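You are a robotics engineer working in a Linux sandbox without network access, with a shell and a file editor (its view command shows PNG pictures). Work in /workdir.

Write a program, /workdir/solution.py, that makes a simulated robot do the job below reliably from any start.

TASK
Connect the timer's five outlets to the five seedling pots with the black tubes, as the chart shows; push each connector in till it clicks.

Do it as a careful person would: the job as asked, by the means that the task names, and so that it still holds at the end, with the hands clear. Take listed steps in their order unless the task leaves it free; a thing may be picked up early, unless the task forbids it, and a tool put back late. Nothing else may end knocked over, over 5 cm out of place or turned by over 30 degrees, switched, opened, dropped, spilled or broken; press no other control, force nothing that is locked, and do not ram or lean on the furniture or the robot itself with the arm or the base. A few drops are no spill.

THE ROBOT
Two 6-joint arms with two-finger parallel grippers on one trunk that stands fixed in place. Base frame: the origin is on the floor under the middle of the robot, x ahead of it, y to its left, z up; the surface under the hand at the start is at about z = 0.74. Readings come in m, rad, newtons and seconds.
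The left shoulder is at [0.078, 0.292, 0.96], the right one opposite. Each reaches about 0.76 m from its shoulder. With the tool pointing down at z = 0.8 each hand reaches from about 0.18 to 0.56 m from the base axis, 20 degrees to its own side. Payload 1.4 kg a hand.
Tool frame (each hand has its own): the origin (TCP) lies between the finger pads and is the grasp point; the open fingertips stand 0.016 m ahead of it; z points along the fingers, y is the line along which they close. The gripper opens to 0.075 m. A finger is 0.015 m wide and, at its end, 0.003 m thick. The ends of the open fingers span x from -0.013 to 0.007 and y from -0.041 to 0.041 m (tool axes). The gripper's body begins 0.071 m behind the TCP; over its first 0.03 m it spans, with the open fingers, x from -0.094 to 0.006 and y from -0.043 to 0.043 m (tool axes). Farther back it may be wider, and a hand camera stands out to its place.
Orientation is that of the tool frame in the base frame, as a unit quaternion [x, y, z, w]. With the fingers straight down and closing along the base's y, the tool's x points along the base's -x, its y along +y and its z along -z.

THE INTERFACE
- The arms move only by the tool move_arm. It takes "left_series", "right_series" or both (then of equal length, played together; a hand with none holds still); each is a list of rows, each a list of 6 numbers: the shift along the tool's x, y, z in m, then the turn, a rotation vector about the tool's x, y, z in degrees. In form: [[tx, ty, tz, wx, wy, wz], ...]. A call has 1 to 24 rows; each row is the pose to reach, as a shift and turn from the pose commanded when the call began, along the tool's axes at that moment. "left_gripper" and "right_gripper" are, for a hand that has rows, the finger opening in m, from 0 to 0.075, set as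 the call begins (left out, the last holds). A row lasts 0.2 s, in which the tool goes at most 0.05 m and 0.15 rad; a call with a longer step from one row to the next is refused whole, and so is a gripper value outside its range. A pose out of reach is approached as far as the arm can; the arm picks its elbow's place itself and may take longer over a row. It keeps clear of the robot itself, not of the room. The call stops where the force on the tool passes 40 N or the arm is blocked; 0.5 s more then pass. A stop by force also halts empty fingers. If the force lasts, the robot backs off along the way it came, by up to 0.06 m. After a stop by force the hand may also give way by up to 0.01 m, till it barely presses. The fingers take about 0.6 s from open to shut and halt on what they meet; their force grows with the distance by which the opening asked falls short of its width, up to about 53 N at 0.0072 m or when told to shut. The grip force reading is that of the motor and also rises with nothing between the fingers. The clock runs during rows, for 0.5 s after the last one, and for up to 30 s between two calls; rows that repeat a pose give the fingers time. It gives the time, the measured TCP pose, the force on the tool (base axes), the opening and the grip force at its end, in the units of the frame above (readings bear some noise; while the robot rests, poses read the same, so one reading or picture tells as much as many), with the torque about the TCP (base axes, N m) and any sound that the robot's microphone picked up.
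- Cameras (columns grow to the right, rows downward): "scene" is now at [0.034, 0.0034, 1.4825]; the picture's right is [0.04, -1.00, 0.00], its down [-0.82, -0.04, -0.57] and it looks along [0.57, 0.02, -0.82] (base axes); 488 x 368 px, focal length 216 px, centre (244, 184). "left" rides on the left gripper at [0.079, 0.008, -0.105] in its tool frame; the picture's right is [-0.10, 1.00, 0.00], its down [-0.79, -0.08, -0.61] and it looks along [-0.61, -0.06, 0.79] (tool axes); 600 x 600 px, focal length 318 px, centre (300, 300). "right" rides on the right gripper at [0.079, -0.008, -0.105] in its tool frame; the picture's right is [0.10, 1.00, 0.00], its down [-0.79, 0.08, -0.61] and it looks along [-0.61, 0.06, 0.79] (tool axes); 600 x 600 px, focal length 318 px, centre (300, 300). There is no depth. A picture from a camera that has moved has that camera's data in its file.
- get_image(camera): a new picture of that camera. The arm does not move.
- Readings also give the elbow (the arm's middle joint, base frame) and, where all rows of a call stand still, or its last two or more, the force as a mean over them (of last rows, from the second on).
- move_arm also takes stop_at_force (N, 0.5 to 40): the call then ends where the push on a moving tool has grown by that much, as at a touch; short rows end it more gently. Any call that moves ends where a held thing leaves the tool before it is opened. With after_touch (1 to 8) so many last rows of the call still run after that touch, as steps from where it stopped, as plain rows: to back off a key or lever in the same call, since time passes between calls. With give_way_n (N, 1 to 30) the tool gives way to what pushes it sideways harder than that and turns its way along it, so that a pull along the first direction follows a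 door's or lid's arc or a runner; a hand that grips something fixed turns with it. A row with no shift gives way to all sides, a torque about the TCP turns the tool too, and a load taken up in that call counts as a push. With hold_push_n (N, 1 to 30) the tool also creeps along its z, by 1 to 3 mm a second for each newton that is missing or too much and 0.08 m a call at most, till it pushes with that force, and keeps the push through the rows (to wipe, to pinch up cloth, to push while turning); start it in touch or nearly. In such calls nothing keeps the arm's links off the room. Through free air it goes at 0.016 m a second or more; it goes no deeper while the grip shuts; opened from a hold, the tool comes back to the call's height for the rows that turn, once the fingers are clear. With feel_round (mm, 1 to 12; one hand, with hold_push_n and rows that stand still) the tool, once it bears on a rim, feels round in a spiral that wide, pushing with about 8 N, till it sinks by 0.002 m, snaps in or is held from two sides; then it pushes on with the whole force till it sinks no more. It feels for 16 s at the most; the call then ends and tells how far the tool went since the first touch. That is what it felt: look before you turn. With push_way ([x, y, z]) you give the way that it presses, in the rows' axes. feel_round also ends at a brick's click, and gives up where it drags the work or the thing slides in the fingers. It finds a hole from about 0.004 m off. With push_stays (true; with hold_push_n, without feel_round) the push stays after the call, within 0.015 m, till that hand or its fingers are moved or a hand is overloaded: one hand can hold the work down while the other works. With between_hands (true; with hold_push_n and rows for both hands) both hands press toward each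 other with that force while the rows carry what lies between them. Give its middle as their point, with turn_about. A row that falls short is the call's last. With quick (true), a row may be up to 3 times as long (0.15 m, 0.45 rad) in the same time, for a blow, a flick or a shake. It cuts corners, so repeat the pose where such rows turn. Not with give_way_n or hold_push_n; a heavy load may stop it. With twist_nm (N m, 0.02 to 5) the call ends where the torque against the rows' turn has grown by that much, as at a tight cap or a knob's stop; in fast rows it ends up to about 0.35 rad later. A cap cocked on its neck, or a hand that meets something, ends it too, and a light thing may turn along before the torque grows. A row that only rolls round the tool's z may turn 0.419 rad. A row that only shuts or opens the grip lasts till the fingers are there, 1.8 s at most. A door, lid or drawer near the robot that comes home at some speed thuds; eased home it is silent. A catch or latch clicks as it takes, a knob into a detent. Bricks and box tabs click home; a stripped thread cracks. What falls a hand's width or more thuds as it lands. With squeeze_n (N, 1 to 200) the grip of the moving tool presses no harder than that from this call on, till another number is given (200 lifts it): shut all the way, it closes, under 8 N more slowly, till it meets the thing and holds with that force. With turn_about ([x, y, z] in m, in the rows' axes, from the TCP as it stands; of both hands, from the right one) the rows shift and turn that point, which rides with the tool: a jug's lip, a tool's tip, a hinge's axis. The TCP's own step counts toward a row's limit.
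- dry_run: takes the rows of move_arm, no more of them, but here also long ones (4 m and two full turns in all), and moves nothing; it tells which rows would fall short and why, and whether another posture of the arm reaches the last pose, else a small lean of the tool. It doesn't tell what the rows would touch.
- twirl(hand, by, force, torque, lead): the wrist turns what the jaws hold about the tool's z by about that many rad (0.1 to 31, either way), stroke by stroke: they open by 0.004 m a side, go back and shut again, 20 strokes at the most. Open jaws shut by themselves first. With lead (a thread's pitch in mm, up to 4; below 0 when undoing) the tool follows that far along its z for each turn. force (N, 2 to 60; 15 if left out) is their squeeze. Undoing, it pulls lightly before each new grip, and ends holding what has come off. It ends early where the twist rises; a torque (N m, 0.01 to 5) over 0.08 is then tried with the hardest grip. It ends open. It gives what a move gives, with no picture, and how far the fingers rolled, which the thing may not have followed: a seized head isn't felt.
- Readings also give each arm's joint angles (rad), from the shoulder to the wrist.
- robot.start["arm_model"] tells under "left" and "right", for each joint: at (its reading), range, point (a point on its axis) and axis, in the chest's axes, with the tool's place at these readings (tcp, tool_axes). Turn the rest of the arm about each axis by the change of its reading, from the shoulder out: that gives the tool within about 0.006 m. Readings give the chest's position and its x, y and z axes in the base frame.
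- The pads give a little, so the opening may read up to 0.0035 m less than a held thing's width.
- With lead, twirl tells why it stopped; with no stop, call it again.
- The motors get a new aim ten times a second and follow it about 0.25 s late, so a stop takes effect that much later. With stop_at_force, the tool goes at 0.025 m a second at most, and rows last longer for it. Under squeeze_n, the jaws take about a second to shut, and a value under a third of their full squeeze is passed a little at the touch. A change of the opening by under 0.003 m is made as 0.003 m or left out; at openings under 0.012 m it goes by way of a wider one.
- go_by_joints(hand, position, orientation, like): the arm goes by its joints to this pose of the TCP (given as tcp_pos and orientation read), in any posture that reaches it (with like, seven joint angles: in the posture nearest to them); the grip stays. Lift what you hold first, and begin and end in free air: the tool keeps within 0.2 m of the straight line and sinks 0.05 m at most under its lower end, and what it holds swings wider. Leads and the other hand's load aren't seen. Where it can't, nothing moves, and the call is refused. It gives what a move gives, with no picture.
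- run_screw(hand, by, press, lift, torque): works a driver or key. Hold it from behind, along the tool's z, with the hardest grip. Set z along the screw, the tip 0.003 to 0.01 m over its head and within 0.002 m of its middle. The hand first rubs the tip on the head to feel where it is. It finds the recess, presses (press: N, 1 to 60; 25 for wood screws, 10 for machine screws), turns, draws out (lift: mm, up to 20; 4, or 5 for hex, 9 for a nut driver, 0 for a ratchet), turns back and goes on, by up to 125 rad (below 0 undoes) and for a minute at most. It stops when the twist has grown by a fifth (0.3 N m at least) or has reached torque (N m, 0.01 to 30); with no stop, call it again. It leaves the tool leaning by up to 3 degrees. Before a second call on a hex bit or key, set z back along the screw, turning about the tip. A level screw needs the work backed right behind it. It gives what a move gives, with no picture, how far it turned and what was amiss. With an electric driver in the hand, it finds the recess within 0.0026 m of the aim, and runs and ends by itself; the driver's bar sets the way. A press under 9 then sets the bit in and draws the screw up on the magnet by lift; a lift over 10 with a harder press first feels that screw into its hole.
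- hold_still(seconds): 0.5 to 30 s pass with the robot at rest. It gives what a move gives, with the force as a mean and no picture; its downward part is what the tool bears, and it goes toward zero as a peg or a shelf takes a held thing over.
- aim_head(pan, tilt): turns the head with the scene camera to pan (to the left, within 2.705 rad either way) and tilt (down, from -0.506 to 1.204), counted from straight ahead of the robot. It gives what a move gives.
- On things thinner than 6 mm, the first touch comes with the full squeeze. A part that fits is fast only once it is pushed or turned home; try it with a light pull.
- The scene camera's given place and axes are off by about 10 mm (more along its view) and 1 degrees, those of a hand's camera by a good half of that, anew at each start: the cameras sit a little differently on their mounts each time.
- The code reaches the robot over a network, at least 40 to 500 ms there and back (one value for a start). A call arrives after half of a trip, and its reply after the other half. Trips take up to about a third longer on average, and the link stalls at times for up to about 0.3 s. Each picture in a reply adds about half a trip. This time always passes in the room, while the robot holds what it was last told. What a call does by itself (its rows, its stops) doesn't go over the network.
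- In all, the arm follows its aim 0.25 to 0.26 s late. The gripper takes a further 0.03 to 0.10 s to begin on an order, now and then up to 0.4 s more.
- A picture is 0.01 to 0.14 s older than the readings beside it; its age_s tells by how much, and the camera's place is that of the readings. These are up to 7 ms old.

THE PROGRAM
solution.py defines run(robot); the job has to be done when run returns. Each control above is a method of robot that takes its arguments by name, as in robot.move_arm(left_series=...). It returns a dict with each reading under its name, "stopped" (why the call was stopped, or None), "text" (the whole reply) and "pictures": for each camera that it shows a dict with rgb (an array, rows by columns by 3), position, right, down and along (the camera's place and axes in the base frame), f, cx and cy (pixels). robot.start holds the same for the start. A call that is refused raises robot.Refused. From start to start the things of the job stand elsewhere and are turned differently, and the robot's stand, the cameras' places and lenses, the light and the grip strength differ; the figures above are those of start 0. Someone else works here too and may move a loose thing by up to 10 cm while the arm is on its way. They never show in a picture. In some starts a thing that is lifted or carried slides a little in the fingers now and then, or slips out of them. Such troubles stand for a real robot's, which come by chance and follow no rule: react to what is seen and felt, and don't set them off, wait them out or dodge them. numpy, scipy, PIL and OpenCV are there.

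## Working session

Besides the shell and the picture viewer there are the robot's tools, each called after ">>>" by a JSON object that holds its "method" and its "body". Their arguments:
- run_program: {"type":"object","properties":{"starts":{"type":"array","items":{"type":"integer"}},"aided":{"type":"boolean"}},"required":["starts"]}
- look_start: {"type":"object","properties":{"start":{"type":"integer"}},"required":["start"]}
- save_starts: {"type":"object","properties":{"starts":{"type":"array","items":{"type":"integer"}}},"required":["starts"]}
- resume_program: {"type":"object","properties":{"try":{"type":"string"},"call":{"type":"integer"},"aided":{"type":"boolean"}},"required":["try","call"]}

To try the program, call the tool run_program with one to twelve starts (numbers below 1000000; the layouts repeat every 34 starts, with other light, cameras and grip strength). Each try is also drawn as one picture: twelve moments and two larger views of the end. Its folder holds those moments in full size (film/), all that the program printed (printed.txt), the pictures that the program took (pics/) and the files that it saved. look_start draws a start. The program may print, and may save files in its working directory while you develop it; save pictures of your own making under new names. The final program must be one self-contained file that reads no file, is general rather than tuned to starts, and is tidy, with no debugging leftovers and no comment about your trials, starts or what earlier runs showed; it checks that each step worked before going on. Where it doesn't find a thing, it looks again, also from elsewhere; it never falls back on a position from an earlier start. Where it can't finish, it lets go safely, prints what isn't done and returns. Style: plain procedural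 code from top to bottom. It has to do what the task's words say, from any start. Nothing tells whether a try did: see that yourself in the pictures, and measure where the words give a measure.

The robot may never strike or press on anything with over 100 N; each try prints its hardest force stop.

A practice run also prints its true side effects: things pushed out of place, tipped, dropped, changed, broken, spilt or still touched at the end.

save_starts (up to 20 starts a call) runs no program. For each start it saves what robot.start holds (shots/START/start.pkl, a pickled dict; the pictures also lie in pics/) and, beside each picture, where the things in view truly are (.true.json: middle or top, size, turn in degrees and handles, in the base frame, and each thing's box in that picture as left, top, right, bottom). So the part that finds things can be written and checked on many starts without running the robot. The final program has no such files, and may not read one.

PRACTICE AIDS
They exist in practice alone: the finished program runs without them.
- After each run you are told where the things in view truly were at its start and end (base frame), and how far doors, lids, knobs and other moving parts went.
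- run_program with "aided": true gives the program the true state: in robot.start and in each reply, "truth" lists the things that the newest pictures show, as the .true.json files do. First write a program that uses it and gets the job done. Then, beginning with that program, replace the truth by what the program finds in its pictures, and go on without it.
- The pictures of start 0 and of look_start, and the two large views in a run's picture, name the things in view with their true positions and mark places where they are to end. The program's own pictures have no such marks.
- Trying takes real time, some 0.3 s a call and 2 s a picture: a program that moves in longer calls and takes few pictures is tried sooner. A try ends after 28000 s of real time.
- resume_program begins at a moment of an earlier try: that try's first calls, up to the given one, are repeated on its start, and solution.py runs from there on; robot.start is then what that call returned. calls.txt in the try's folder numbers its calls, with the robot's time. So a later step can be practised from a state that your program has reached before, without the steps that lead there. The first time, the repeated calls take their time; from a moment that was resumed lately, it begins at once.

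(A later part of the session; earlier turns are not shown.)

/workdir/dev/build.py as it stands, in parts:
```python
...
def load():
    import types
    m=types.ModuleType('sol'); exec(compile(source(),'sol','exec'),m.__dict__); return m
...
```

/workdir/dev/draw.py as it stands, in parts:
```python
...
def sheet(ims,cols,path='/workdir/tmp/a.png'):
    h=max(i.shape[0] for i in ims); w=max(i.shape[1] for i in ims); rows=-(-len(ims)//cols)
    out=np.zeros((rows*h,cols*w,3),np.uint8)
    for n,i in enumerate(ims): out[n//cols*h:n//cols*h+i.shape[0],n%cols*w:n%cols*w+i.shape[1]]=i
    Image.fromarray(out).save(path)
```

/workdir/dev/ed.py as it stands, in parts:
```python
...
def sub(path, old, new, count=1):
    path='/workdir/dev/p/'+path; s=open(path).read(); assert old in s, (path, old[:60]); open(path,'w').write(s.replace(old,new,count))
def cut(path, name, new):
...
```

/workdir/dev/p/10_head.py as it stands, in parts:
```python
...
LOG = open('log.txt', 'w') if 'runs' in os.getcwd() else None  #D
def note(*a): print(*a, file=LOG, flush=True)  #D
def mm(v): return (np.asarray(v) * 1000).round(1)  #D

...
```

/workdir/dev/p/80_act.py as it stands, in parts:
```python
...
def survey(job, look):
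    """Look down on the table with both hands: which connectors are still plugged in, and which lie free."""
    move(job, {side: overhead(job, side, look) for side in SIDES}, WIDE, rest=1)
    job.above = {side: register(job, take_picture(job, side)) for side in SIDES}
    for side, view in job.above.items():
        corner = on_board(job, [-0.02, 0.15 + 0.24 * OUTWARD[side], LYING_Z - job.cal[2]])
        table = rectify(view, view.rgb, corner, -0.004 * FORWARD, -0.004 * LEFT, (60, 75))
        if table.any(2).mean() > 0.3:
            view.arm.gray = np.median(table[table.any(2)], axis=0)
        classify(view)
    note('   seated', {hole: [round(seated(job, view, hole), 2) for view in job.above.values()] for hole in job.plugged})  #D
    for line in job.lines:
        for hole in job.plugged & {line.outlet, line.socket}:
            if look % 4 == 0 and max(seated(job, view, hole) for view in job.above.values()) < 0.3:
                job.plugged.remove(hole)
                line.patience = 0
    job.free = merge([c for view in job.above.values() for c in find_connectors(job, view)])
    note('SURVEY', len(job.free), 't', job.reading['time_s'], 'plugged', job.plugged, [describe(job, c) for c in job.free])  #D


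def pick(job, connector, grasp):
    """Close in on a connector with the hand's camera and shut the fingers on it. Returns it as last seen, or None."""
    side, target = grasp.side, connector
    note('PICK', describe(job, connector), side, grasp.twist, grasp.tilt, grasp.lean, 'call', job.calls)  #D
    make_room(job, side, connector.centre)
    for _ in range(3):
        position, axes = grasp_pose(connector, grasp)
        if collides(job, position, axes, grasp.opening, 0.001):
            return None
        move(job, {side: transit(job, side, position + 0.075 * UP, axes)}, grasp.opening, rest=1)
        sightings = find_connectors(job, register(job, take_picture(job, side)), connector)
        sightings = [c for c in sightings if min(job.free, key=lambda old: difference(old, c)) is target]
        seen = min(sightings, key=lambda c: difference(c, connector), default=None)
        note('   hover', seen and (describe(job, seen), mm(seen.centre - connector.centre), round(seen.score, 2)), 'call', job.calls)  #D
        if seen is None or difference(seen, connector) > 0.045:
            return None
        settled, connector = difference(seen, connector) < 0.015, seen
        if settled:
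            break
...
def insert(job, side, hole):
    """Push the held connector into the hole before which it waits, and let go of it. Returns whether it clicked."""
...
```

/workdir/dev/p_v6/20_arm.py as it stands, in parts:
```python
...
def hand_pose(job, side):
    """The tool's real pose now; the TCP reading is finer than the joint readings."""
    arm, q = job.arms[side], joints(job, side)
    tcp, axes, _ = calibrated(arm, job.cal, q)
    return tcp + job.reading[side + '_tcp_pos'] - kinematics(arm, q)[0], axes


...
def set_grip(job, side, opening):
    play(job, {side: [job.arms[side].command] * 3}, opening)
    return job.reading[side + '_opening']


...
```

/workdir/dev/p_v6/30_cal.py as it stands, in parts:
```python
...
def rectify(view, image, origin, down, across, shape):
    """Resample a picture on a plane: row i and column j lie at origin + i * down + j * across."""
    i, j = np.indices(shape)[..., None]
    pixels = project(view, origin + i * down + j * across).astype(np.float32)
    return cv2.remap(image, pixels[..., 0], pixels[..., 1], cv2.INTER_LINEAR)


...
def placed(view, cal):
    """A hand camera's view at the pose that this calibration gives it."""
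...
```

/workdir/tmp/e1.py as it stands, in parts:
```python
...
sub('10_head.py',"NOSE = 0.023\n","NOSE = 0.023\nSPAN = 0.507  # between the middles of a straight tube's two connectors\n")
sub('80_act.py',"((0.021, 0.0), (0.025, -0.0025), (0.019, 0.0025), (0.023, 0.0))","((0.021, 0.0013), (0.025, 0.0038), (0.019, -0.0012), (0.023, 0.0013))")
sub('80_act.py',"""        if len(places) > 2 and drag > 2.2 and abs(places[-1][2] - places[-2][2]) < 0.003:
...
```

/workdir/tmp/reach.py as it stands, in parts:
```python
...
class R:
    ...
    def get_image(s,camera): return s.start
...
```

```bash
cd /workdir; python3 dev/sm.py 027 | cut -c1-260; grep -n urgent runs/027_start19/log.txt | head -3
```

```text
== 027_start19
LINES [(3, 6, 'left'), (1, 5, 'left'), (0, 7, 'right'), (2, 8, 'right'), (4, 9, 'right')] [ 0.4505 -0.0107 0.7753 -0.0054]
t44 f9 p0! #28 L(-141 315 y84 c0.02) h g12.6 land3 (-110 344) 383.8 <39:thud> IN3 s....P!
t107 f7 p1! #59 L(-85 255 y31 c0.06) h g12.6 T503 IN6 s...P!
t158 f6 p2! #87 R(-172 -365 y-95 c0.06) h g12.6 land0 (-125 -308) -347.6 IN0 s..P s.....P!
t244 f5 p3! #129 R(-106 -302 y-58 c0.11) h g10.9 T501 IN7 s....P!
t297 f4 p4! #158 L(-95 120 y93 c0.09)[-30 36 0] h g12.0 land1 (-140 416) 456.2 IN1 s.....P!
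t363 f3 p5! #190 L(-148 364 y56 c0.04) h g12.6 T502 IN5 s....P!
t416 f2 p6! #219 R(-61 -299 y-89 c0.05) h g12.6 land2 (-125 -380) -380.0 IN2 s....P!
t480 f1 p7! #250 R(-106 -335 y-47 c0.03) h g12.6 T497 IN8 s....P!
t532 f0 p8!
t535 f0 p8!
t539 f0 p8!
t543 f0 p8!
t546 f0 p8!
== 027_start3
LINES [(0, 7, 'left'), (3, 6, 'left'), (1, 5, 'left'), (2, 8, 'right'), (4, 9, 'right')] [0.5058 0.096 0.7752 0.0144]
t40 f10 p0 #28 L(-231 167 y90 c0.03)[-15 36 0] h g12.4 land0 (-110 -308) -347.6 IN0 s...P!
t106 f9 p1 #60 R(-93 -356 y-70 c0.19) h g12.4 UNFIT(-0.1 4.0 -6.4 0.77) lay(-56 -300 y-78)
t129 f9 p1 #76 R(-50 -301 y-66 c0.13) h g12.2 T501 IN7 s...P!
t176 f8 p2 #106 L(-192 182 y83 c0.04) h g12.4 land3 (-125 344) 383.8 IN3 s....P!
t238 f7 p3 #137 L(-90 267 y40 c0.09) h g12.4 T500 IN6 s...P!
t286 f6 p4 #165 L(-67 308 y87 c0.06) h g12.4 land1 (-155 416) 456.2 IN1 s.....P!
t346 f5 p5 #196 L(-148 419 y71 c0.04) h g12.4 T498 IN5 s...P!
t391 f4 p6 #224 R(-98 -198 y-91 c0.21)[30 36 0] h g11.5 UNFIT(-0.1 4.0 3.4 0.57) lay(-141 -215 y-94)
t411 f4 p6 #240 R(-138 -222 y-76 c0.19)[15 36 0] h g12.6 UNFIT(-0.1 2.0 -0.4 0.64) lay(-123 -281 y-88)
t432 f4 p6 #256 R(-117 -279 y-76 c0.16) h g12.4 land2 (-125 -380) -380.0 IN2 s...P!
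t489 f3 p7 #288 R(-109 -346 y-51 c0.06) h g12.4 T501 IN8 s...P!
t534 f2 p8 #316 R(-68 -368 y-85 c0.10) h g12.4 land4 (-140 -452) -492.4 IN4 s...P!
t587 f1 p9 #345 R(-162 -385 y-49 c0.03) h g12.4 T496 IN9 s....P!
t636 f0 p10
== 027_start33
LINES [(0, 7, 'left'), (2, 8, 'left'), (4, 9, 'left'), (3, 6, 'left'), (1, 5, 'left')] [0.5469 0.1434 0.7751 0.0084]
t43 f9 p0! #28 L(-56 282 y72 c0.06) h g12.5 land0 (-155 -308) -347.6 <40:blocked> lay(-112 221 y86) ASTRAY
t84 f9 p0! #49 L(-60 254 y31 c0.03) h g11.0 land0 (-155 -308) -347.6 IN0 s.. s.. s..P!
t173 f9 p1 #97 R(-148 -329 y-75 c0.10) h g11.0 T500 IN7 s.....P!
t228 f8 p2 #127 L(-211 155 y89 c0.03) h g12.5 land2 (-140 -380) -380.0 IN2 s....P!
t300 f7 p3 #159 R(-126 -346 y-47 c0.12) h g12.5 T500 IN8 s....P!
t352 f6 p4 #188 L(-56 187 y87 c0.03) h g12.5 land4 (-155 -452) -392.4 <199:left the tool> SNAG [447.5 511.2 803.5] [488.1 91.2 0. ] LOST
t377 f6 p4 #204 L(-120 125 y95 c0.07) h g12.5 land4 (-155 -452) -392.4 IN4 s....P!
t451 f5 p5 #238 R(-143 -372 y-36 c0.04) h g12.5 T498 IN9 s...... s....P!
t527 f4 p6 #280 L(-154 216 y97 c0.04) h g12.5 land3 (-140 344) 383.8 <291:left the tool> SNAG [392.3 472. 801.7] [488. 52. 0.] LOST
t555 f4 p6 #296 L(-101 330 y92 c0.08) h g12.5 land3 (-140 344) 383.8 IN3 s....P!
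t617 f3 p7 #327 L(-126 328 y78 c0.09) h g12.5 T496 IN6 s....P!
t671 f2 p8 #358 L(-153 293 y94 c0.06) h g12.5 land1 (-140 416) 456.2 IN1 s....P!
t730 f1 p9 #388 L(-114 391 y58 c0.02) h g12.5 T498 IN5 s..........P!
t798 f0 p10
== 027_start4
LINES [(3, 6, 'left'), (1, 5, 'left'), (0, 7, 'right'), (2, 8, 'right'), (4, 9, 'right')] [ 0.5251 -0.0293 0.7755 -0.0397]
t41 f10 p0 #28 L(-76 128 y90 c0.10)[-15 36 0] h g12.1 land3 (-110 344) 383.8 IN3 s..........P!
t119 f9 p1 #66 L(-76 341 y62 c0.10) h g12.3 T502 IN6 s...P!
t167 f8 p2 #94 L(-228 235 y91 c0.07)[-15 36 0] h g12.3 land1 (-125 416) 456.2 IN1 s...P!
t222 f7 p3 #123 L(-38 336 y34 c0.05) h g12.3 T500 IN5 s...P!
t269 f6 p4 #151 R(-100 -188 y-79 c0.07) h g12.3 land0 (-155 -308) -347.6 IN0 s...P!
t332 f5 p5 #187 R(-147 -313 y-69 c1.06) h g12.3 T500 IN7 s...P!
t379 f4 p6 #215 R(-23 -285 y-88 c0.08)[0 36 28] h g10.8 lay(-84 -305 y-96)
t403 f4 p6 #230 R(-85 -301 y-96 c0.09) h g12.3 land2 (-155 -380) -380.0 IN2 s....P!
t464 f3 p7 #263 R(-137 -357 y-62 c0.08) h g10.9 T501 IN8 UNFIT(-5.6 4.0 -10.0 0.25) lay(-63 -374 y-82)
t502 f3 p7 #284 R(-47 -383 y-54 c0.05)[-15 36 0] h g12.3 T497 IN8 s.....P!
t555 f2 p8 #314 R(-135 -321 y-81 c0.05)[-15 36 0] h g12.3 land4 (-125 -452) -492.4 IN4 s....P!
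t613 f0 p9!
t616 f0 p9!
t620 f0 p9!
t623 f0 p9! | UNPLUG right 4 call 353 g12.3 pull10 <363:pop> pull16 land4 (-140 -452) -492.4 IN4 s.... s............ s....P!
t748 f1 p9 #417 R(-116 -451 y-63 c0.87) h g12.3 T495 IN9 s...P!
t794 f0 p10
== 027_start6
LINES [(0, 7, 'left'), (3, 6, 'left'), (1, 5, 'left'), (2, 8, 'right'), (4, 9, 'right')] [0.4653 0.1001 0.7754 0.0208]
t41 f10 p0 #28 L(-85 145 y88 c0.06)[-15 36 0] h g12.4 land0 (-125 -308) -287.6 IN0 s...P!
t104 f9 p1 #59 R(-99 -271 y-44 c0.06) h g12.2 T501 IN7 s...P!
t152 f8 p2 #89 L(-189 166 y93 c0.02)[-15 36 0] h g12.6 land3 (-125 344) 383.8 IN3 s...P!
t211 f7 p3 #120 L(-77 251 y39 c0.10) h g12.4 T500 IN6 s...P!
t259 f6 p4 #150 L(-207 299 y88 c0.04) h <157:force>
t278 f6 p4 #163 L(-54 312 y93 c0.07)[-15 36 0] h g12.6 land1 (-140 416) 456.2 IN1 s..P!
t332 f5 p5 #193 L(-126 420 y69 c0.06) h <200:force>
t351 f5 p5 #206 L(-125 420 y69 c0.04)[-15 36 0] h g12.6 T495 IN5 s...P!
t396 f4 p6 #234 R(-235 -208 y-92 c0.05)[180 36 0] <235:body,out of reach> h g12.4 lay(-124 -228 y-78)
t423 f4 p6 #250 R(-135 -228 y-72 c0.08)[15 36 0] h g12.4 land2 (-125 -380) -380.0 IN2 s....P!
t481 f3 p7 #281 R(-120 -341 y-61 c0.04) h g12.4 T502 IN8 s...P!
t526 f2 p8 #309 R(-195 -244 y-87 c0.04)[180 36 0] h g12.4 lay(-122 -269 y-82)
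t549 f2 p8 #324 R(-122 -267 y-81 c0.12)[15 36 0] h g12.4 land4 (-110 -452) -492.4 IN4 s.........P!
t619 f1 p9 #359 R(-89 -361 y-33 c0.03) h g12.4 T500 IN9 s...P!
t666 f0 p10
== 027_start7
LINES [(3, 6, 'left'), (1, 5, 'left'), (0, 7, 'right'), (2, 8, 'right'), (4, 9, 'right')] [ 0.4861 -0.0113 0.7751 -0.0083]
t42 f10 p0 #28 R(-123 -386 y-77 c0.04) h g12.5 land0 (-110 -308) -327.6 IN0 s....P!
t103 f9 p1 #59 R(-97 -286 y-64 c0.73) h g10.9 UNFIT(-1.9 -0.4 -4.4 0.71) lay(-126 -328 y-90)
t128 f9 p1 #75 R(-119 -328 y-79 c0.07) h g12.5 T500 IN7 s....P!
t178 f8 p2 #104 L(-63 138 y92 c0.09)[-30 36 0] h g11.0 land3 (-125 344) 383.8 IN3 s.......P!
t250 f7 p3 #141 L(-125 297 y56 c0.13) h g12.5 UNFIT(-1.0 0.6 -4.6 0.69) lay(-121 344 y88)
t274 f7 p3 #157 L(-116 342 y71 c0.08) h g12.5 T503 IN6 s.....P!
t327 f6 p4 #187 L(-221 206 y90 c0.03)[-30 36 10] h g11.4 land1 (-125 416) 456.2 IN1 s...P!
t384 f5 p5 #216 L(-98 331 y39 c0.06) h g12.5 T499 IN5 s......P!
t440 f4 p6 #247 R(-61 -209 y-62 c0.08)[15 36 0] h g10.9 land2 (-155 -380) -380.0 IN2 s....P!
t501 f3 p7 #279 R(-136 -342 y-57 c0.03) h g12.5 T496 IN8 s....P!
t551 f2 p8 #308 R(-60 -353 y-67 c0.09) h g12.5 land4 (-125 -452) -492.4 IN4 s....P!
t610 f1 p9 #338 R(-140 -411 y-57 c0.04) h g12.5 T497 IN9 s.....P!
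t663 f0 p10
48:   urgent ['(-141 315 -0 y84 c0.02)']
107:   urgent ['(-172 -365 -0 y-95 c0.06)', '(-270 99 -0 y-74 c0.27)']
175:   urgent []
```

View /workdir/runs/027_start19/film.png

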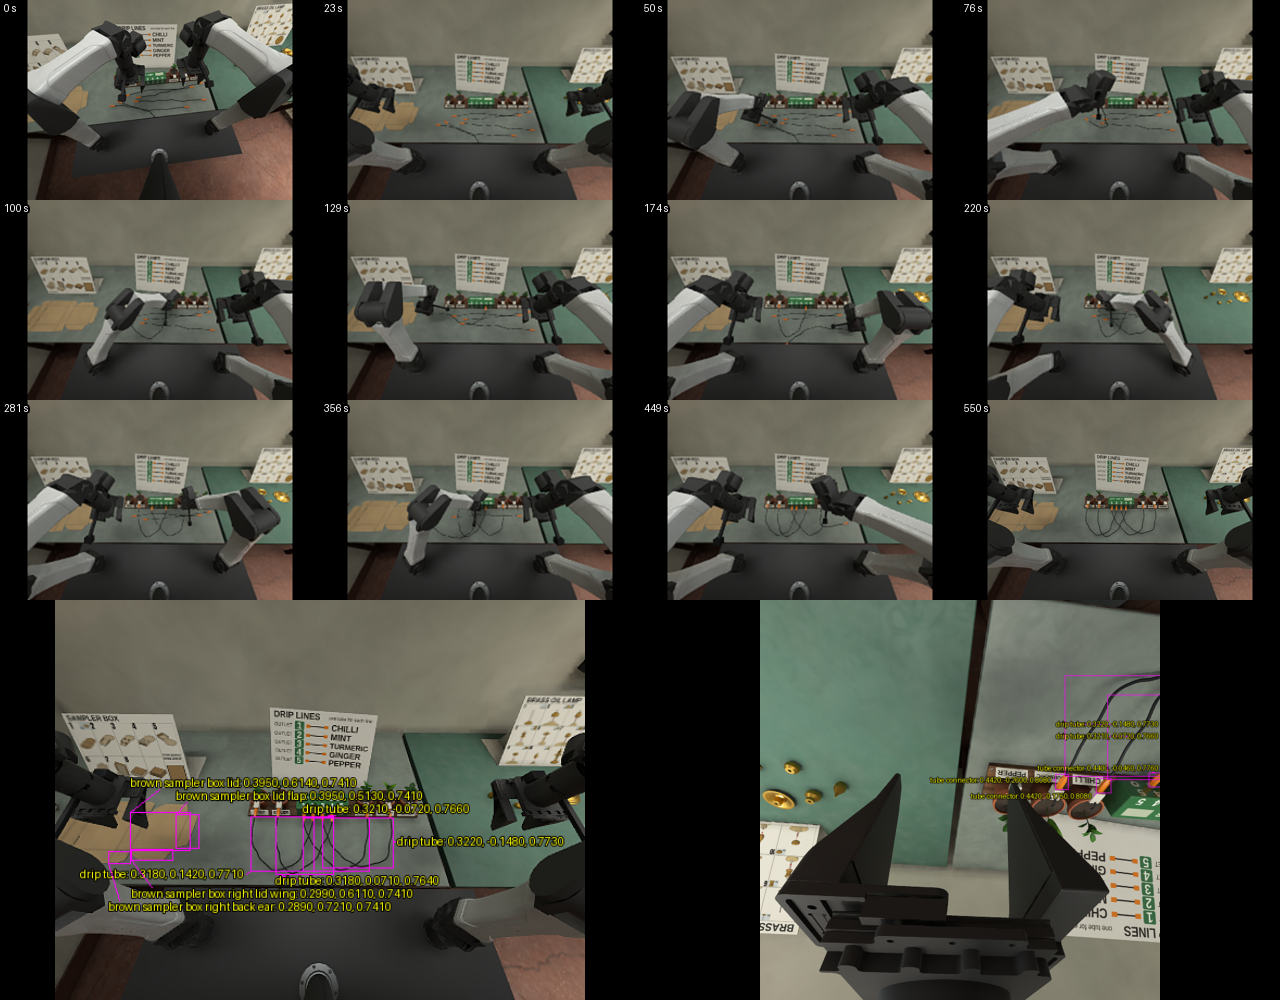

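```bash
cd /workdir; sed -n '47,66p' runs/027_start19/log.txt | cut -c1-250; sed -n '30,45p' runs/027_start19/calls.txt | cut -c1-250; echo; grep -n -B8 -A4 "call 157\|call 200 " runs/027_start6/log.txt | cut -c1-330; echo; grep -n -B6 -A2 "SNAG" runs/027_start33/log.txt | cut -c1-330
```

```text
SURVEY 9 t 44.1 plugged set() ['(-213 -228 -0 y-91 c0.04)', '(-141 315 -0 y84 c0.02)', '(-172 -365 -0 y-94 c0.08)', '(-119 260 -0 y61 c0.07)', '(-126 139 -0 y87 c0.11)', '(-69 206 -0 y103 c0.09)', '(-95 120 -0 y93 c0.12)', '(-55 -298 -0 y-88 c0.72)',
   urgent ['(-141 315 -0 y84 c0.02)']
PICK (-141 315 -0 y84 c0.02) left 0 36.0 0 call 28
   moved left call 29 t 50.3 err [-0.6  1.6  0.2] surprise [-3. -4.  7. -4.  2. -1.] [-1  1  1 -1  1  1]
   holes left call 30 [] of 4 dots
   hover ('(-144 317 -0 y85 c0.02)', array([-3.4,  2.4,  0. ]), np.float64(0.91)) call 30
   grip 0.0126 at [-0.1  0.7 -0.5]
   held ahead 0.1 aside 0.2 above -1.6 score 0.69 call 38
LAND left 3 (-110 344 -0 y75 c0.00) 383.8 True
   call 39 t 64.2 ['heard: thud, thud']
   moved right call 41 t 70.0 err [-0.   0.7  0.5] surprise [ 2. -8.  4. -5.  0.  1.] [-1 -1  1  1 -1 -1]
INSERT left 3 t 78.7 call 43
   moved left call 44 t 80.5 err [-0.7  1.9 -3.7] surprise [-1.  7.  3. -3. -3. -5.] [-1 -1  1 -1 -1 -1]
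   holes left call 45 [0, 1, 2, 3, 7] of 13 dots
   absorbed 5 points, rms px 0.1 local [-0.2 -1.2 -0.4  3.3 -0.2 -2.6]
   held ahead 0.1 aside -0.2 above -1.4 score 0.68 call 45
   touch [1.7 1.5 2.8] level 0.8
   stroke [ 0.7 -2.5] drag 0.8 side 0.0 -> [ 3.5  1.4 -0.1]
   stroke [0.7 4.1] drag 1.4 side -0.1 -> [3.6 1.6 1.3]
   stroke [ 0.7 -2.5] drag 2.2 side -0.2 -> [ 3.4  1.4 -0. ]
30 50.6 s get_image
31 52.7 s move_arm
32 53.6 s move_arm
33 54.6 s move_arm
34 55.5 s move_arm
35 56.5 s move_arm
36 58.0 s move_arm
37 59.4 s move_arm
38 59.6 s get_image
39 64.2 s move_arm
40 68.8 s move_arm
41 70.0 s move_arm
42 75.5 s move_arm
43 78.7 s move_arm
44 80.5 s move_arm
45 80.7 s get_image

169-   absorbed 5 points, rms px 0.06 local [ 0.  -0.1  0.4  1.7 -0.6 -1.2]
170-   seated {0: [np.float32(1.0), np.float32(1.0)], 3: [np.float32(1.0), np.float32(1.0)], 6: [np.float32(1.0), np.float32(1.0)], 7: [np.float32(1.0), np.float32(1.0)]}
171-SURVEY 6 t 259.0 plugged {0, 3, 6, 7} ['(-235 -208 -0 y-92 c0.03)', '(-195 -244 -0 y-87 c0.04)', '(-207 299 -0 y88 c0.04)', '(-120 255 -0 y78 c0.09)', '(-54 312 -0 y93 c0.07)', '(-35 -194 -0 y-86 c0.06)']
172-   urgent []
173-PICK (-207 299 -0 y88 c0.04) left 0 36.0 0 call 150
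174-   moved left call 151 t 264.9 err [ 0.5 -0.2 -0.8] surprise [ 0.  2.  0. -5. -3. -2.] [ 1  1  1 -1  1  1]
175-   holes left call 152 [] of 2 dots
176-   hover ('(-209 301 -0 y88 c0.02)', array([-1.4,  2.1,  0. ]), np.float64(0.89)) call 152
177:   call 157 t 270.4 ['stopped in row 1 (left hand): the force on the tool passed its limit at 40 N (the readings are from after the stop); the commanded pose is now the measured one']
178-   moved left call 161 t 278.9 err [ 0.1  0.7 -0.4] surprise [-6. 10. -4.  4. -3. -8.] [ 1  1 -1  1 -1 -1]
179-   moved right call 161 t 278.9 err [-0.6  0.3 -2.9] surprise [ -5.   8.   3.   1. -22.  -0.] [ 0  1  1 -1  0 -1]
180-   holes left call 162 [1, 2, 4, 5] of 18 dots
181-   absorbed 4 points, rms px 0.07 local [ 0.2  0.5  0.3  0.8 -0.6  0.9]
--
214-   absorbed 4 points, rms px 0.05 local [-0.1  0.6  0.3  0.7 -0.2  1.7]
215-   seated {0: [np.float32(1.0), np.float32(1.0)], 1: [np.float32(1.0), np.float32(1.0)], 3: [np.float32(1.0), np.float32(1.0)], 6: [np.float32(1.0), np.float32(1.0)], 7: [np.float32(1.0), np.float32(1.0)]}
216-SURVEY 5 t 332.9 plugged {0, 1, 3, 6, 7} ['(-235 -208 -0 y-92 c0.03)', '(-195 -244 -0 y-87 c0.03)', '(-207 299 -0 y88 c0.05)', '(-119 256 -0 y78 c0.11)', '(-126 420 -0 y69 c0.06)']
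217-   mate (-140 416 -0 y75 c0.00) [(-0.073, '(-126 420 -0 y69 c0.06)'), (0.157, '(-207 299 -0 y88 c0.05)'), (0.16, '(-119 256 -0 y78 c0.11)')]
218-PICK (-126 420 -0 y69 c0.06) left 0 36.0 0 call 193
219-   moved left call 194 t 338.1 err [0.3 0.1 0.5] surprise [-2. -4.  3. -6. -2.  1.] [-1  1  1 -1  1  1]
220-   holes left call 195 [] of 0 dots
221-   hover ('(-126 423 -0 y71 c0.03)', array([-0.3,  3.3,  0. ]), np.float64(0.93)) call 195
222:   call 200 t 343.6 ['stopped in row 1 (left hand): the force on the tool passed its limit at 40 N (the readings are from after the stop); the commanded pose is now the measured one']
223-   moved left call 204 t 351.7 err [-0.5  0.3 -0.1] surprise [ 0. -1.  0.  2.  0.  2.] [ 1 -1 -1  1 -1 -1]
224-   moved right call 204 t 351.7 err [-1.6  0.2 -4.5] surprise [ -4.   8.  10.  -8. -23.   4.] [ 0 -1  1  0  0  1]
225-   holes left call 205 [2, 4, 5] of 14 dots
226-   absorbed 3 points, rms px 0.1 local [ 0.1  1.  -0.1  0.6 -0.1  2.8]

205-   absorbed 2 points, rms px 0.02 local [ 2.6 -0.4  0.5 -2.  -0.6  0.1]
206-   hover ('(-55 187 -1 y88 c0.01)', array([ 0.6, -0.1,  0. ]), np.float64(0.91)) call 190
207-   grip 0.0125 at [ 0.6 -1.3  0.1]
208-   held ahead -0.6 aside 0.6 above 0.6 score 0.65 call 198
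209-LAND left 4 (-155 -452 -1 y-75 c0.00) -392.4 True
210-   call 199 t 370.2 ['stopped in row 9 (left hand): the held thing left the tool; the commanded pose is now the measured one']
211:   SNAG [447.5 511.2 803.5] [488.1  91.2   0. ]
212-   moved right call 201 t 373.0 err [ 4.6 -2.4 -5.4] surprise [ -8.  10.  10. -19.   6. -15.] [-1 -1  1 -1 -1 -1]
213-   LOST left
--
301-   absorbed 1 points, rms px 0.01 local [-0.5 -0.1 -1.3 -0.4  1.3  0.1]
302-   hover ('(-152 214 -1 y96 c0.01)', array([ 1.7, -1.9,  0. ]), np.float64(0.93)) call 282
303-   grip 0.0125 at [ 0.3 -0.3 -2.2]
304-   held ahead -0.3 aside 0.6 above -0.2 score 0.69 call 290
305-LAND left 3 (-140 344 -1 y75 c0.00) 383.8 True
306-   call 291 t 547.8 ['stopped in row 5 (left hand): the held thing left the tool; the commanded pose is now the measured one']
307:   SNAG [392.3 472.  801.7] [488.  52.   0.]
308-   moved right call 293 t 550.8 err [ 0.2 -4.6 -0.8] surprise [ -5. -10.  13.  -6.  14.  -7.] [-1 -1  1 -1 -1 -1]
309-   LOST left
```

```bash
cd /workdir; for r in runs/027_*; do echo $r; grep -h "PICK\|   grip" $r/log.txt | sed -e 's/ -0 y/ y/' -e 's/ c[0-9.]*)/)/' | tr -s ' ' | awk '/PICK/{printf "%s %s %s %s|",$2,$3,$(NF-5),$(NF-2)} /grip/{print $NF, ""}' | tr '\n' ' '; echo; done; sed -n 150,160p runs/027_start6/calls.txt; ls runs/027_start6/pics | head -5; ls runs/027_start19/film
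```

```text
runs/027_start19
(-141 315 left 0|-0.5]  (-85 255 left 0|0.2]  (-172 -365 right 0|-0.9]  (-106 -302 right 0|-1.1]  (-95 120 left 0|0.7]  (-148 364 left 0|-0.5]  (-61 -299 right 0|-0.9]  (-106 -335 right 0|-1.2]  
runs/027_start3
(-231 167 left 0|-0.1]  (-93 -356 right 0|-0.3]  (-50 -301 right 0|-0.9]  (-192 182 left 0|-0.8]  (-90 267 left 0|-0.5]  (-67 308 left 0|]  (-148 419 left 0|]  (-98 -198 right 0|1.3]  (-138 -222 right 0|-0.3]  (-117 -279 right 0|-0.9]  (-109 -346 right 0|]  (-68 -368 right 0|-1.3]  (-162 -385 right 0|-1.1]  
runs/027_start33
(-56 282 left 0|]  (-60 254 left 0|1.8]  (-148 -329 right 0|-1.1]  (-211 155 left 0|-0.9]  (-126 -346 right 0|-0.1]  (-56 187 left 0|0.1]  (-120 125 left 0|-0.7]  (-143 -372 right 0|-0.5]  (-154 216 left 0|-2.2]  (-101 330 left 0|0.2]  (-126 328 left 0|0.1]  (-153 293 left 0|-0.4]  (-114 391 left 0|0.4]  
runs/027_start4
(-76 128 left 0|1.1]  (-76 341 left 0|-0.2]  (-228 235 left 0|-1.6]  (-38 336 left 0|-0.3]  (-100 -188 right 0|-0.4]  (-147 -313 right 0|-0.8]  (-23 -285 right 28|1.3]  (-85 -301 right 0|-0.4]  (-137 -357 right 0|1.4]  (-47 -383 right 0|-0.7]  (-135 -321 right 0|-0.8]  1.1]  (-116 -451 right 0|-1.7]  
runs/027_start6
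(-85 145 left 0|0.9]  (-99 -271 right 0|-0.5]  (-189 166 left 0|]  (-77 251 left 0|-0.2]  (-207 299 left 0|(-54 312 left 0|0.5]  (-126 420 left 0|(-125 420 left 0|-0.2]  (-235 -208 right 0|-0.7]  (-135 -228 right 0|-1.2]  (-120 -341 right 0|]  (-195 -244 right 0|-1.]  (-122 -267 right 0|-1.5]  (-89 -361 right 0|-1.7]  
runs/027_start7
(-123 -386 right 0|-0.8]  (-97 -286 right 0|3.2]  (-119 -328 right 0|-0.9]  (-63 138 left 0|1.1]  (-125 297 left 0|1.9]  (-116 342 left 0|-1.1]  (-221 206 left 10|1.3]  (-98 331 left 0|-0.5]  (-61 -209 right 0|0.4]  (-136 -342 right 0|-1.4]  (-60 -353 right 0|-0.8]  (-140 -411 right 0|]  
150 259.4 s get_image
151 264.9 s move_arm
152 265.1 s get_image
153 266.9 s move_arm
154 267.8 s move_arm
155 268.6 s move_arm
156 269.4 s move_arm
157 270.4 s move_arm
158 272.0 s hold_still
159 273.2 s move_arm
160 274.6 s move_arm
000_left.json
000_left.png
000_right.json
000_right.png
000_scene.json
00_0s.png
01_23s.png
02_50s.png
03_76s.png
04_100s.png
05_129s.png
06_174s.png
07_220s.png
08_281s.png
09_356s.png
10_449s.png
11_550s.png
```

```bash
cd /workdir; cat > solution.py <<'E'
import numpy as np
from scipy.spatial.transform import Rotation as R
from PIL import Image
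def run(robot):
    r=robot.start
    A=R.from_quat(r['left_orientation']).as_matrix()
    ims=[]
    def snap():
        p=robot.get_image(camera='scene')['pictures']['scene']['rgb']
        ims.append(np.array(Image.fromarray(np.asarray(p,np.uint8)[150:290,110:330]).resize((440,280),Image.BICUBIC)))
    snap()
    for k in range(14):
        d=np.array([0,0.035,0.03 if k==0 else 0])@A
        r=robot.move_arm(left_series=[[*map(float,d/2),0,0,0],[*map(float,d),0,0,0]])
        print(k,np.round(r['left_tcp_pos'],3),r.get('heard'),np.round(r['left_wrist_force'],1))
        snap()
    Image.fromarray(np.vstack([np.hstack(ims[i:i+3]) for i in range(0,15,3)])).save('seq.png')
E
```

```text
(no output)
```

>>> {"method": "resume_program", "body": {"try": "027_start19", "call": 37, "aided": true}}

```text
start 19: the program ran to its end; ended at 81 s after 29 calls; force stops 0; side effects: drip tube1 a on the floor; drip tube1 b on the floor; drip tube2 a is still touched; picture: runs/028_start19/film.png
truly, at the start (base frame, m): drip tube middle [0.261, 0.013, 0.746]; tube connector middle [0.337, 0.25, 0.746], turned -28.0 degrees; tube connector middle [0.241, -0.238, 0.746], turned 179.0 degrees; drip tube middle [0.238, 0.084, 0.724]; tube connector middle [0.314, 0.305, 0.746], turned -5.0 degrees; tube connector middle [0.146, -0.043, 0.589], turned 138.0 degrees; drip tube middle [0.307, -0.123, 0.743]; tube connector middle [0.329, 0.131, 0.746], turned -3.0 degrees; tube connector middle [0.282, -0.375, 0.746], turned 175.0 degrees; drip tube middle [0.387, -0.141, 0.745]; tube connector middle [0.359, 0.111, 0.746], turned 4.0 degrees; tube connector middle [0.427, -0.392, 0.746], turned -171.0 degrees; drip tube middle [0.4, -0.056, 0.746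]; tube connector middle [0.385, 0.197, 0.746], turned 14.0 degrees; tube connector middle [0.398, -0.309, 0.746], turned -177.0 degrees
truly, at the end (base frame, m): drip tube middle [0.062, 0.53, 0.005]; tube connector middle [-0.148, 0.449, 0.006], turned 89.0 degrees; tube connector middle [0.159, 0.736, 0.006], turned -7.0 degrees; drip tube middle [0.208, 0.625, 0.689]; tube connector middle [0.322, 0.778, 0.796], turned -4.0 degrees; drip tube middle [0.307, -0.123, 0.743]; tube connector middle [0.329, 0.131, 0.746], turned -3.0 degrees; tube connector middle [0.282, -0.375, 0.746], turned 175.0 degrees; drip tube middle [0.387, -0.141, 0.745]; tube connector middle [0.359, 0.111, 0.746], turned 4.0 degrees; tube connector middle [0.427, -0.392, 0.746], turned -171.0 degrees; drip tube middle [0.4, -0.056, 0.746]; tube connector middle [0.385, 0.197, 0.746], turned 14.0 degrees; tube connector middle [0.398, -0.309, 0.746], turned -177.0 degrees; brown sampler box right back ear middle [0.289, 0.721, 0.741], turned to 0.0 degrees (shut 90.0, open 0.0); brown sampler box right side middle [0.289, 0.832, 0.741], turned to -0.0 degrees (shut 90.0, open 0.0)
truly, parts that move: brown sampler box lid flap turns from 90 (shut) to 0 (open) degrees: 0 at the start, 0 to 0 on the way, 0 at the end; brown sampler box right lid wing turns from 90 (shut) to 0 (open) degrees: 0 at the start, 0 to 0 on the way, 0 at the end; brown sampler box right back ear turns from 90 (shut) to 0 (open) degrees: 0 at the start, 0 to 0 on the way, 0 at the end; brown sampler box right side turns from 90 (shut) to 0 (open) degrees: -0 at the start, -0 to -0 on the way, -0 at the end
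0 [0.319 0.325 0.812] None [ 0.8 -1.1 -1.2]
1 [0.315 0.36  0.813] None [ 2.5 -1.4 -2.1]
2 [0.316 0.396 0.813] None [ 2.4 -1.4 -1.7]
3 [0.315 0.43  0.814] None [-1.3 -1.4  0. ]
4 [0.311 0.463 0.812] None [-2.7 -1.7  0.8]
5 [0.312 0.498 0.813] None [-2.  -1.6  0.4]
6 [0.313 0.532 0.812] None [-1.9 -1.2  0.1]
7 [0.312 0.565 0.813] None [-2.5 -2.7  0.6]
8 [0.314 0.601 0.813] None [-1.3 -2.   1.2]
9 [0.317 0.639 0.814] thud, thud [-1.6 -2.4 -0.6]
10 [0.317 0.674 0.814] None [-1.4 -1.6 -0.5]
11 [0.318 0.708 0.814] None [-2.  -3.  -0.1]
12 [0.318 0.743 0.816] None [-2.6 -4.7  1.4]
13 [0.318 0.78  0.816] None [-2.1 -3.4 -0.4]
```

View /workdir/runs/028_start19/seq.png

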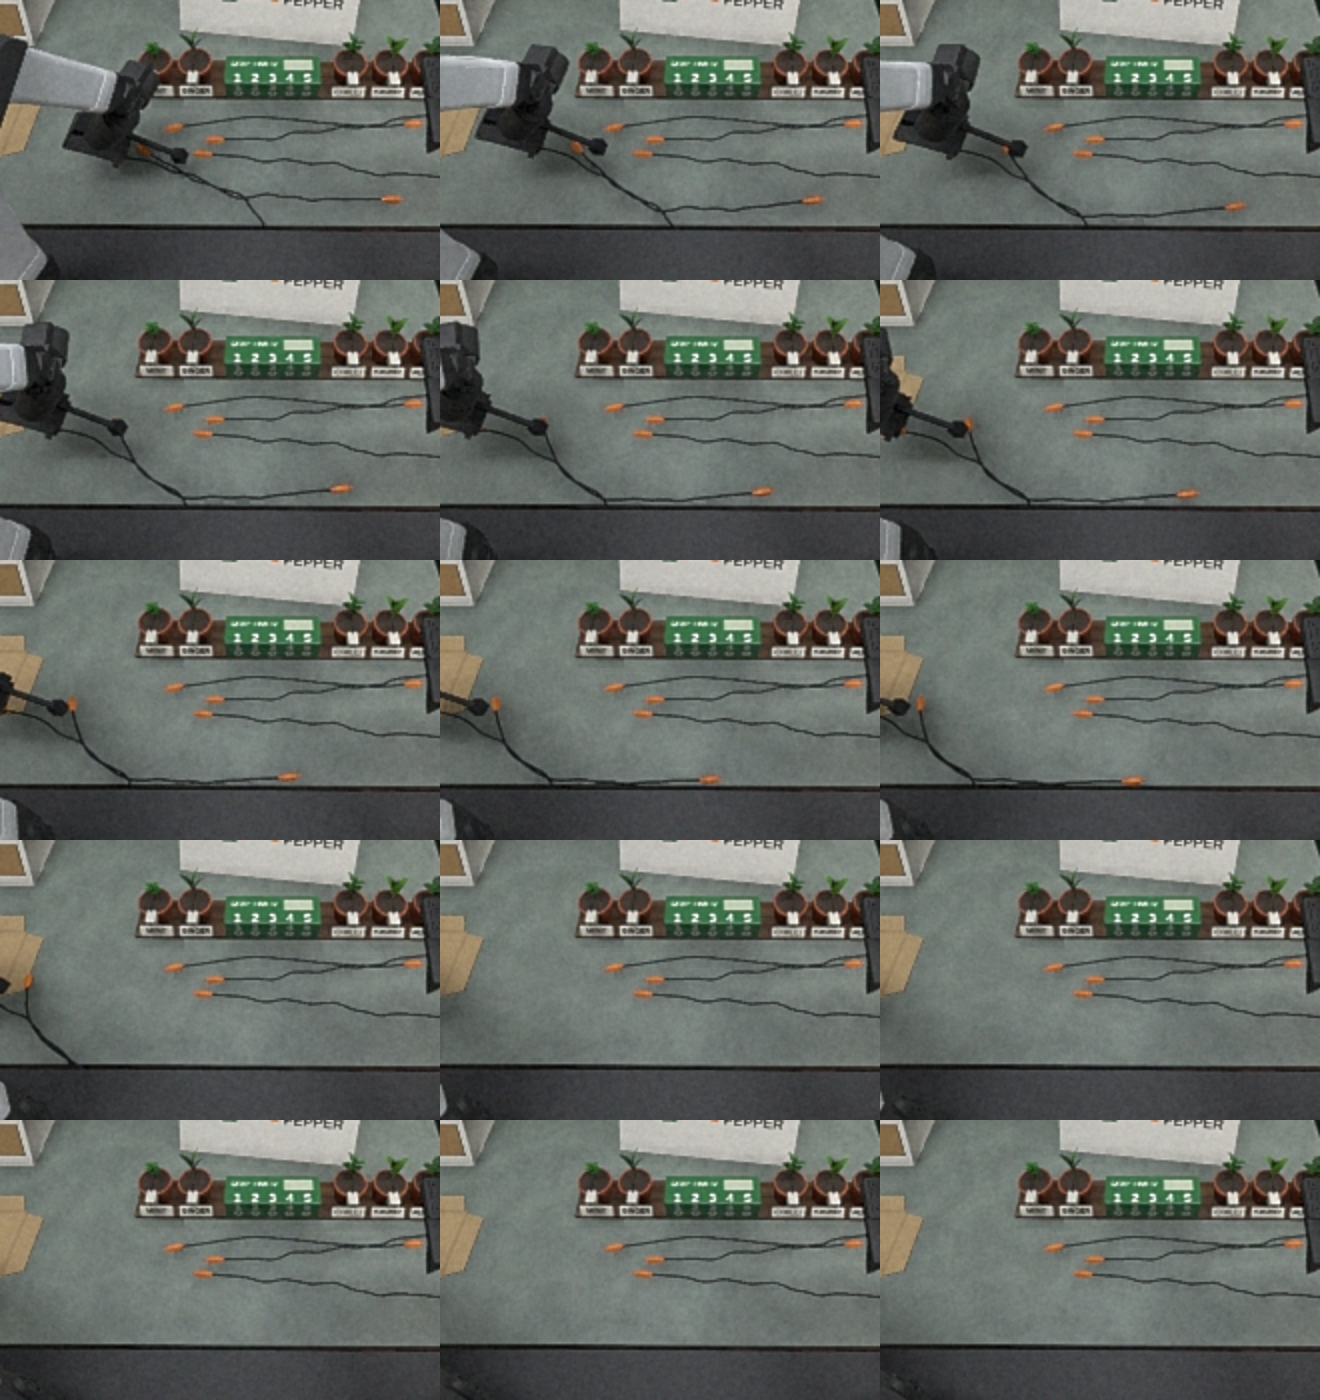

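```bash
cd /workdir; python3 - <<'E'
import sys; sys.path.insert(0,'/workdir/dev')
from draw import *
ims=[]
for c in (27,28,30):
    v,cal,cov,rd=pickle.load(open('/workdir/runs/027_start19/view%04d.pkl'%c,'rb')); v.rgb=v.rgb.astype(np.float32); v=S.placed(v,cal)
    sc=0.0004
    im=S.rectify(v,v.rgb,np.r_[0.37,0.35,0.745],-S.FORWARD*sc,-S.LEFT*sc,(500,1300))
    ims.append(np.clip(255*(im/255)**0.6*1.1,0,255).astype(np.uint8))
sheet([ims[0],ims[2]],1)
E
python3 - <<'E'
import sys; sys.path.insert(0,'/workdir/dev')
from ed import *
sub('80_act.py',"    note('SURVEY',","    if LOG: pickle.dump(SimpleNamespace(**{**vars(job), 'robot': None, 'above': {s: SimpleNamespace(**{k: (a.astype(np.float16) if isinstance(a, np.ndarray) and a.size > 1e4 else a) for k, a in vars(v).items() if k not in ('rgb', 'lit', 'weight', 'orange')}) for s, v in job.above.items()}}), open('job%04d.pkl' % job.calls, 'wb'))  #D\n    note('SURVEY',")
sub('80_act.py',"""            return None
    opening = set_grip(job, side, 0.0)""","""            return None
        note('   down', mm(hand_pose(job, side)[0] - position), job.reading[side + '_wrist_force'])  #D
    opening = set_grip(job, side, 0.0)""")
E
cat > tmp/x_stop.py <<'E'
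MAXTIME = 1
E
python3 dev/build.py tmp/x_stop.py
```

```text
1362 lines
```

View /workdir/tmp/a.png

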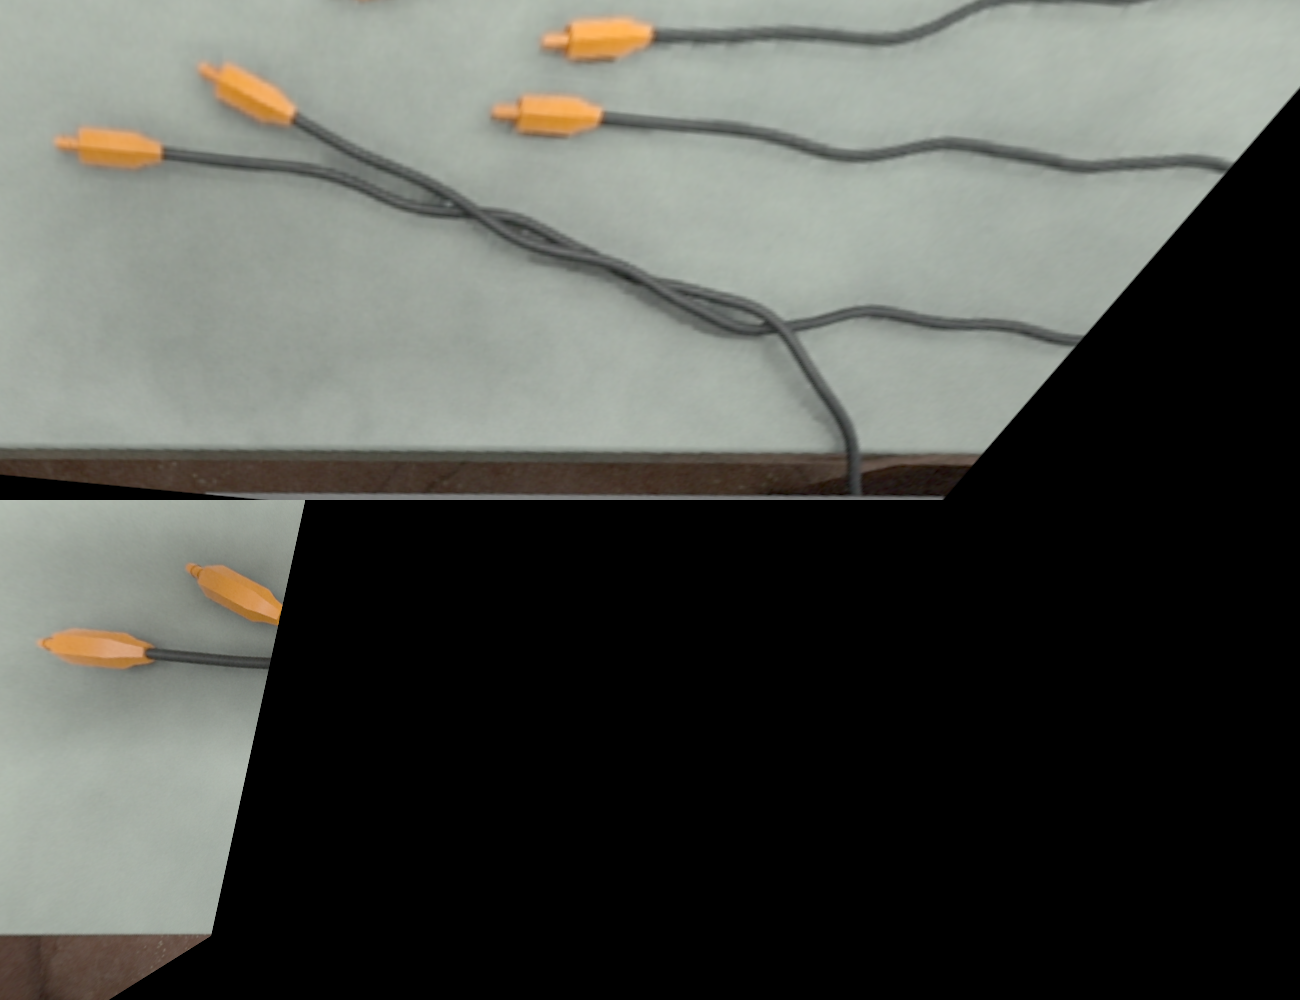

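>>> {"method": "run_program", "body": {"starts": [19], "aided": true}}

```text
start 19: the program ran to its end; ended at 49 s after 29 calls; force stops 0; side effects: none; picture: runs/029_start19/film.png
truly, at the start (base frame, m): drip tube middle [0.261, 0.013, 0.746]; tube connector middle [0.337, 0.25, 0.746], turned -28.0 degrees; tube connector middle [0.241, -0.238, 0.746], turned 179.0 degrees; drip tube middle [0.238, 0.084, 0.724]; tube connector middle [0.314, 0.305, 0.746], turned -5.0 degrees; tube connector middle [0.146, -0.043, 0.589], turned 138.0 degrees; drip tube middle [0.307, -0.123, 0.743]; tube connector middle [0.329, 0.131, 0.746], turned -3.0 degrees; tube connector middle [0.282, -0.375, 0.746], turned 175.0 degrees; drip tube middle [0.387, -0.141, 0.745]; tube connector middle [0.359, 0.111, 0.746], turned 4.0 degrees; tube connector middle [0.427, -0.392, 0.746], turned -171.0 degrees; drip tube middle [0.4, -0.056, 0.746]; tube connector middle [0.385, 0.197, 0.746], turned 14.0 degrees; tube connector middle [0.398, -0.309, 0.746], turned -177.0 degrees
truly, at the end (base frame, m): drip tube middle [0.261, 0.013, 0.746]; tube connector middle [0.337, 0.25, 0.746], turned -28.0 degrees; tube connector middle [0.241, -0.238, 0.746], turned 179.0 degrees; drip tube middle [0.238, 0.084, 0.724]; tube connector middle [0.314, 0.305, 0.746], turned -5.0 degrees; drip tube middle [0.307, -0.123, 0.743]; tube connector middle [0.329, 0.131, 0.746], turned -3.0 degrees; tube connector middle [0.282, -0.375, 0.746], turned 175.0 degrees; drip tube middle [0.387, -0.141, 0.745]; tube connector middle [0.359, 0.111, 0.746], turned 4.0 degrees; tube connector middle [0.427, -0.392, 0.746], turned -171.0 degrees; drip tube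 middle [0.4, -0.056, 0.746]; tube connector middle [0.385, 0.197, 0.746], turned 14.0 degrees; tube connector middle [0.398, -0.309, 0.746], turned -177.0 degrees; brown sampler box lid flap middle [0.395, 0.513, 0.741], turned to 0.0 degrees (shut 90.0, open 0.0); brown sampler box right lid wing middle [0.299, 0.611, 0.741], turned to 0.0 degrees (shut 90.0, open 0.0)
truly, parts that move: brown sampler box lid flap turns from 90 (shut) to 0 (open) degrees: 0 at the start, 0 to 0 on the way, 0 at the end; brown sampler box right lid wing turns from 90 (shut) to 0 (open) degrees: 0 at the start, 0 to 0 on the way, 0 at the end; brown sampler box lid turns from 90 (shut) to 0 (open) degrees: 0 at the start, 0 to 0 on the way, 0 at the end; brown sampler box right back ear turns from 90 (shut) to 0 (open) degrees: 0 at the start, 0 to 0 on the way, 0 at the end; brown sampler box left lid wing turns from 90 (shut) to 0 (open) degrees: 0 at the start, 0 to 0 on the way, 0 at the end; brown sampler box back wall turns from 90 (shut) to 0 (open) degrees: -0 at the start, -0 to -0 on the way, -0 at the end; brown sampler box left back ear turns from 90 (shut) to 0 (open) degrees: 0 at the start, 0 to 0 on the way, 0 at the end
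Not connected: outlet 1, 2, 3, 4, 5 - time
plugged 0 time 44.8
```

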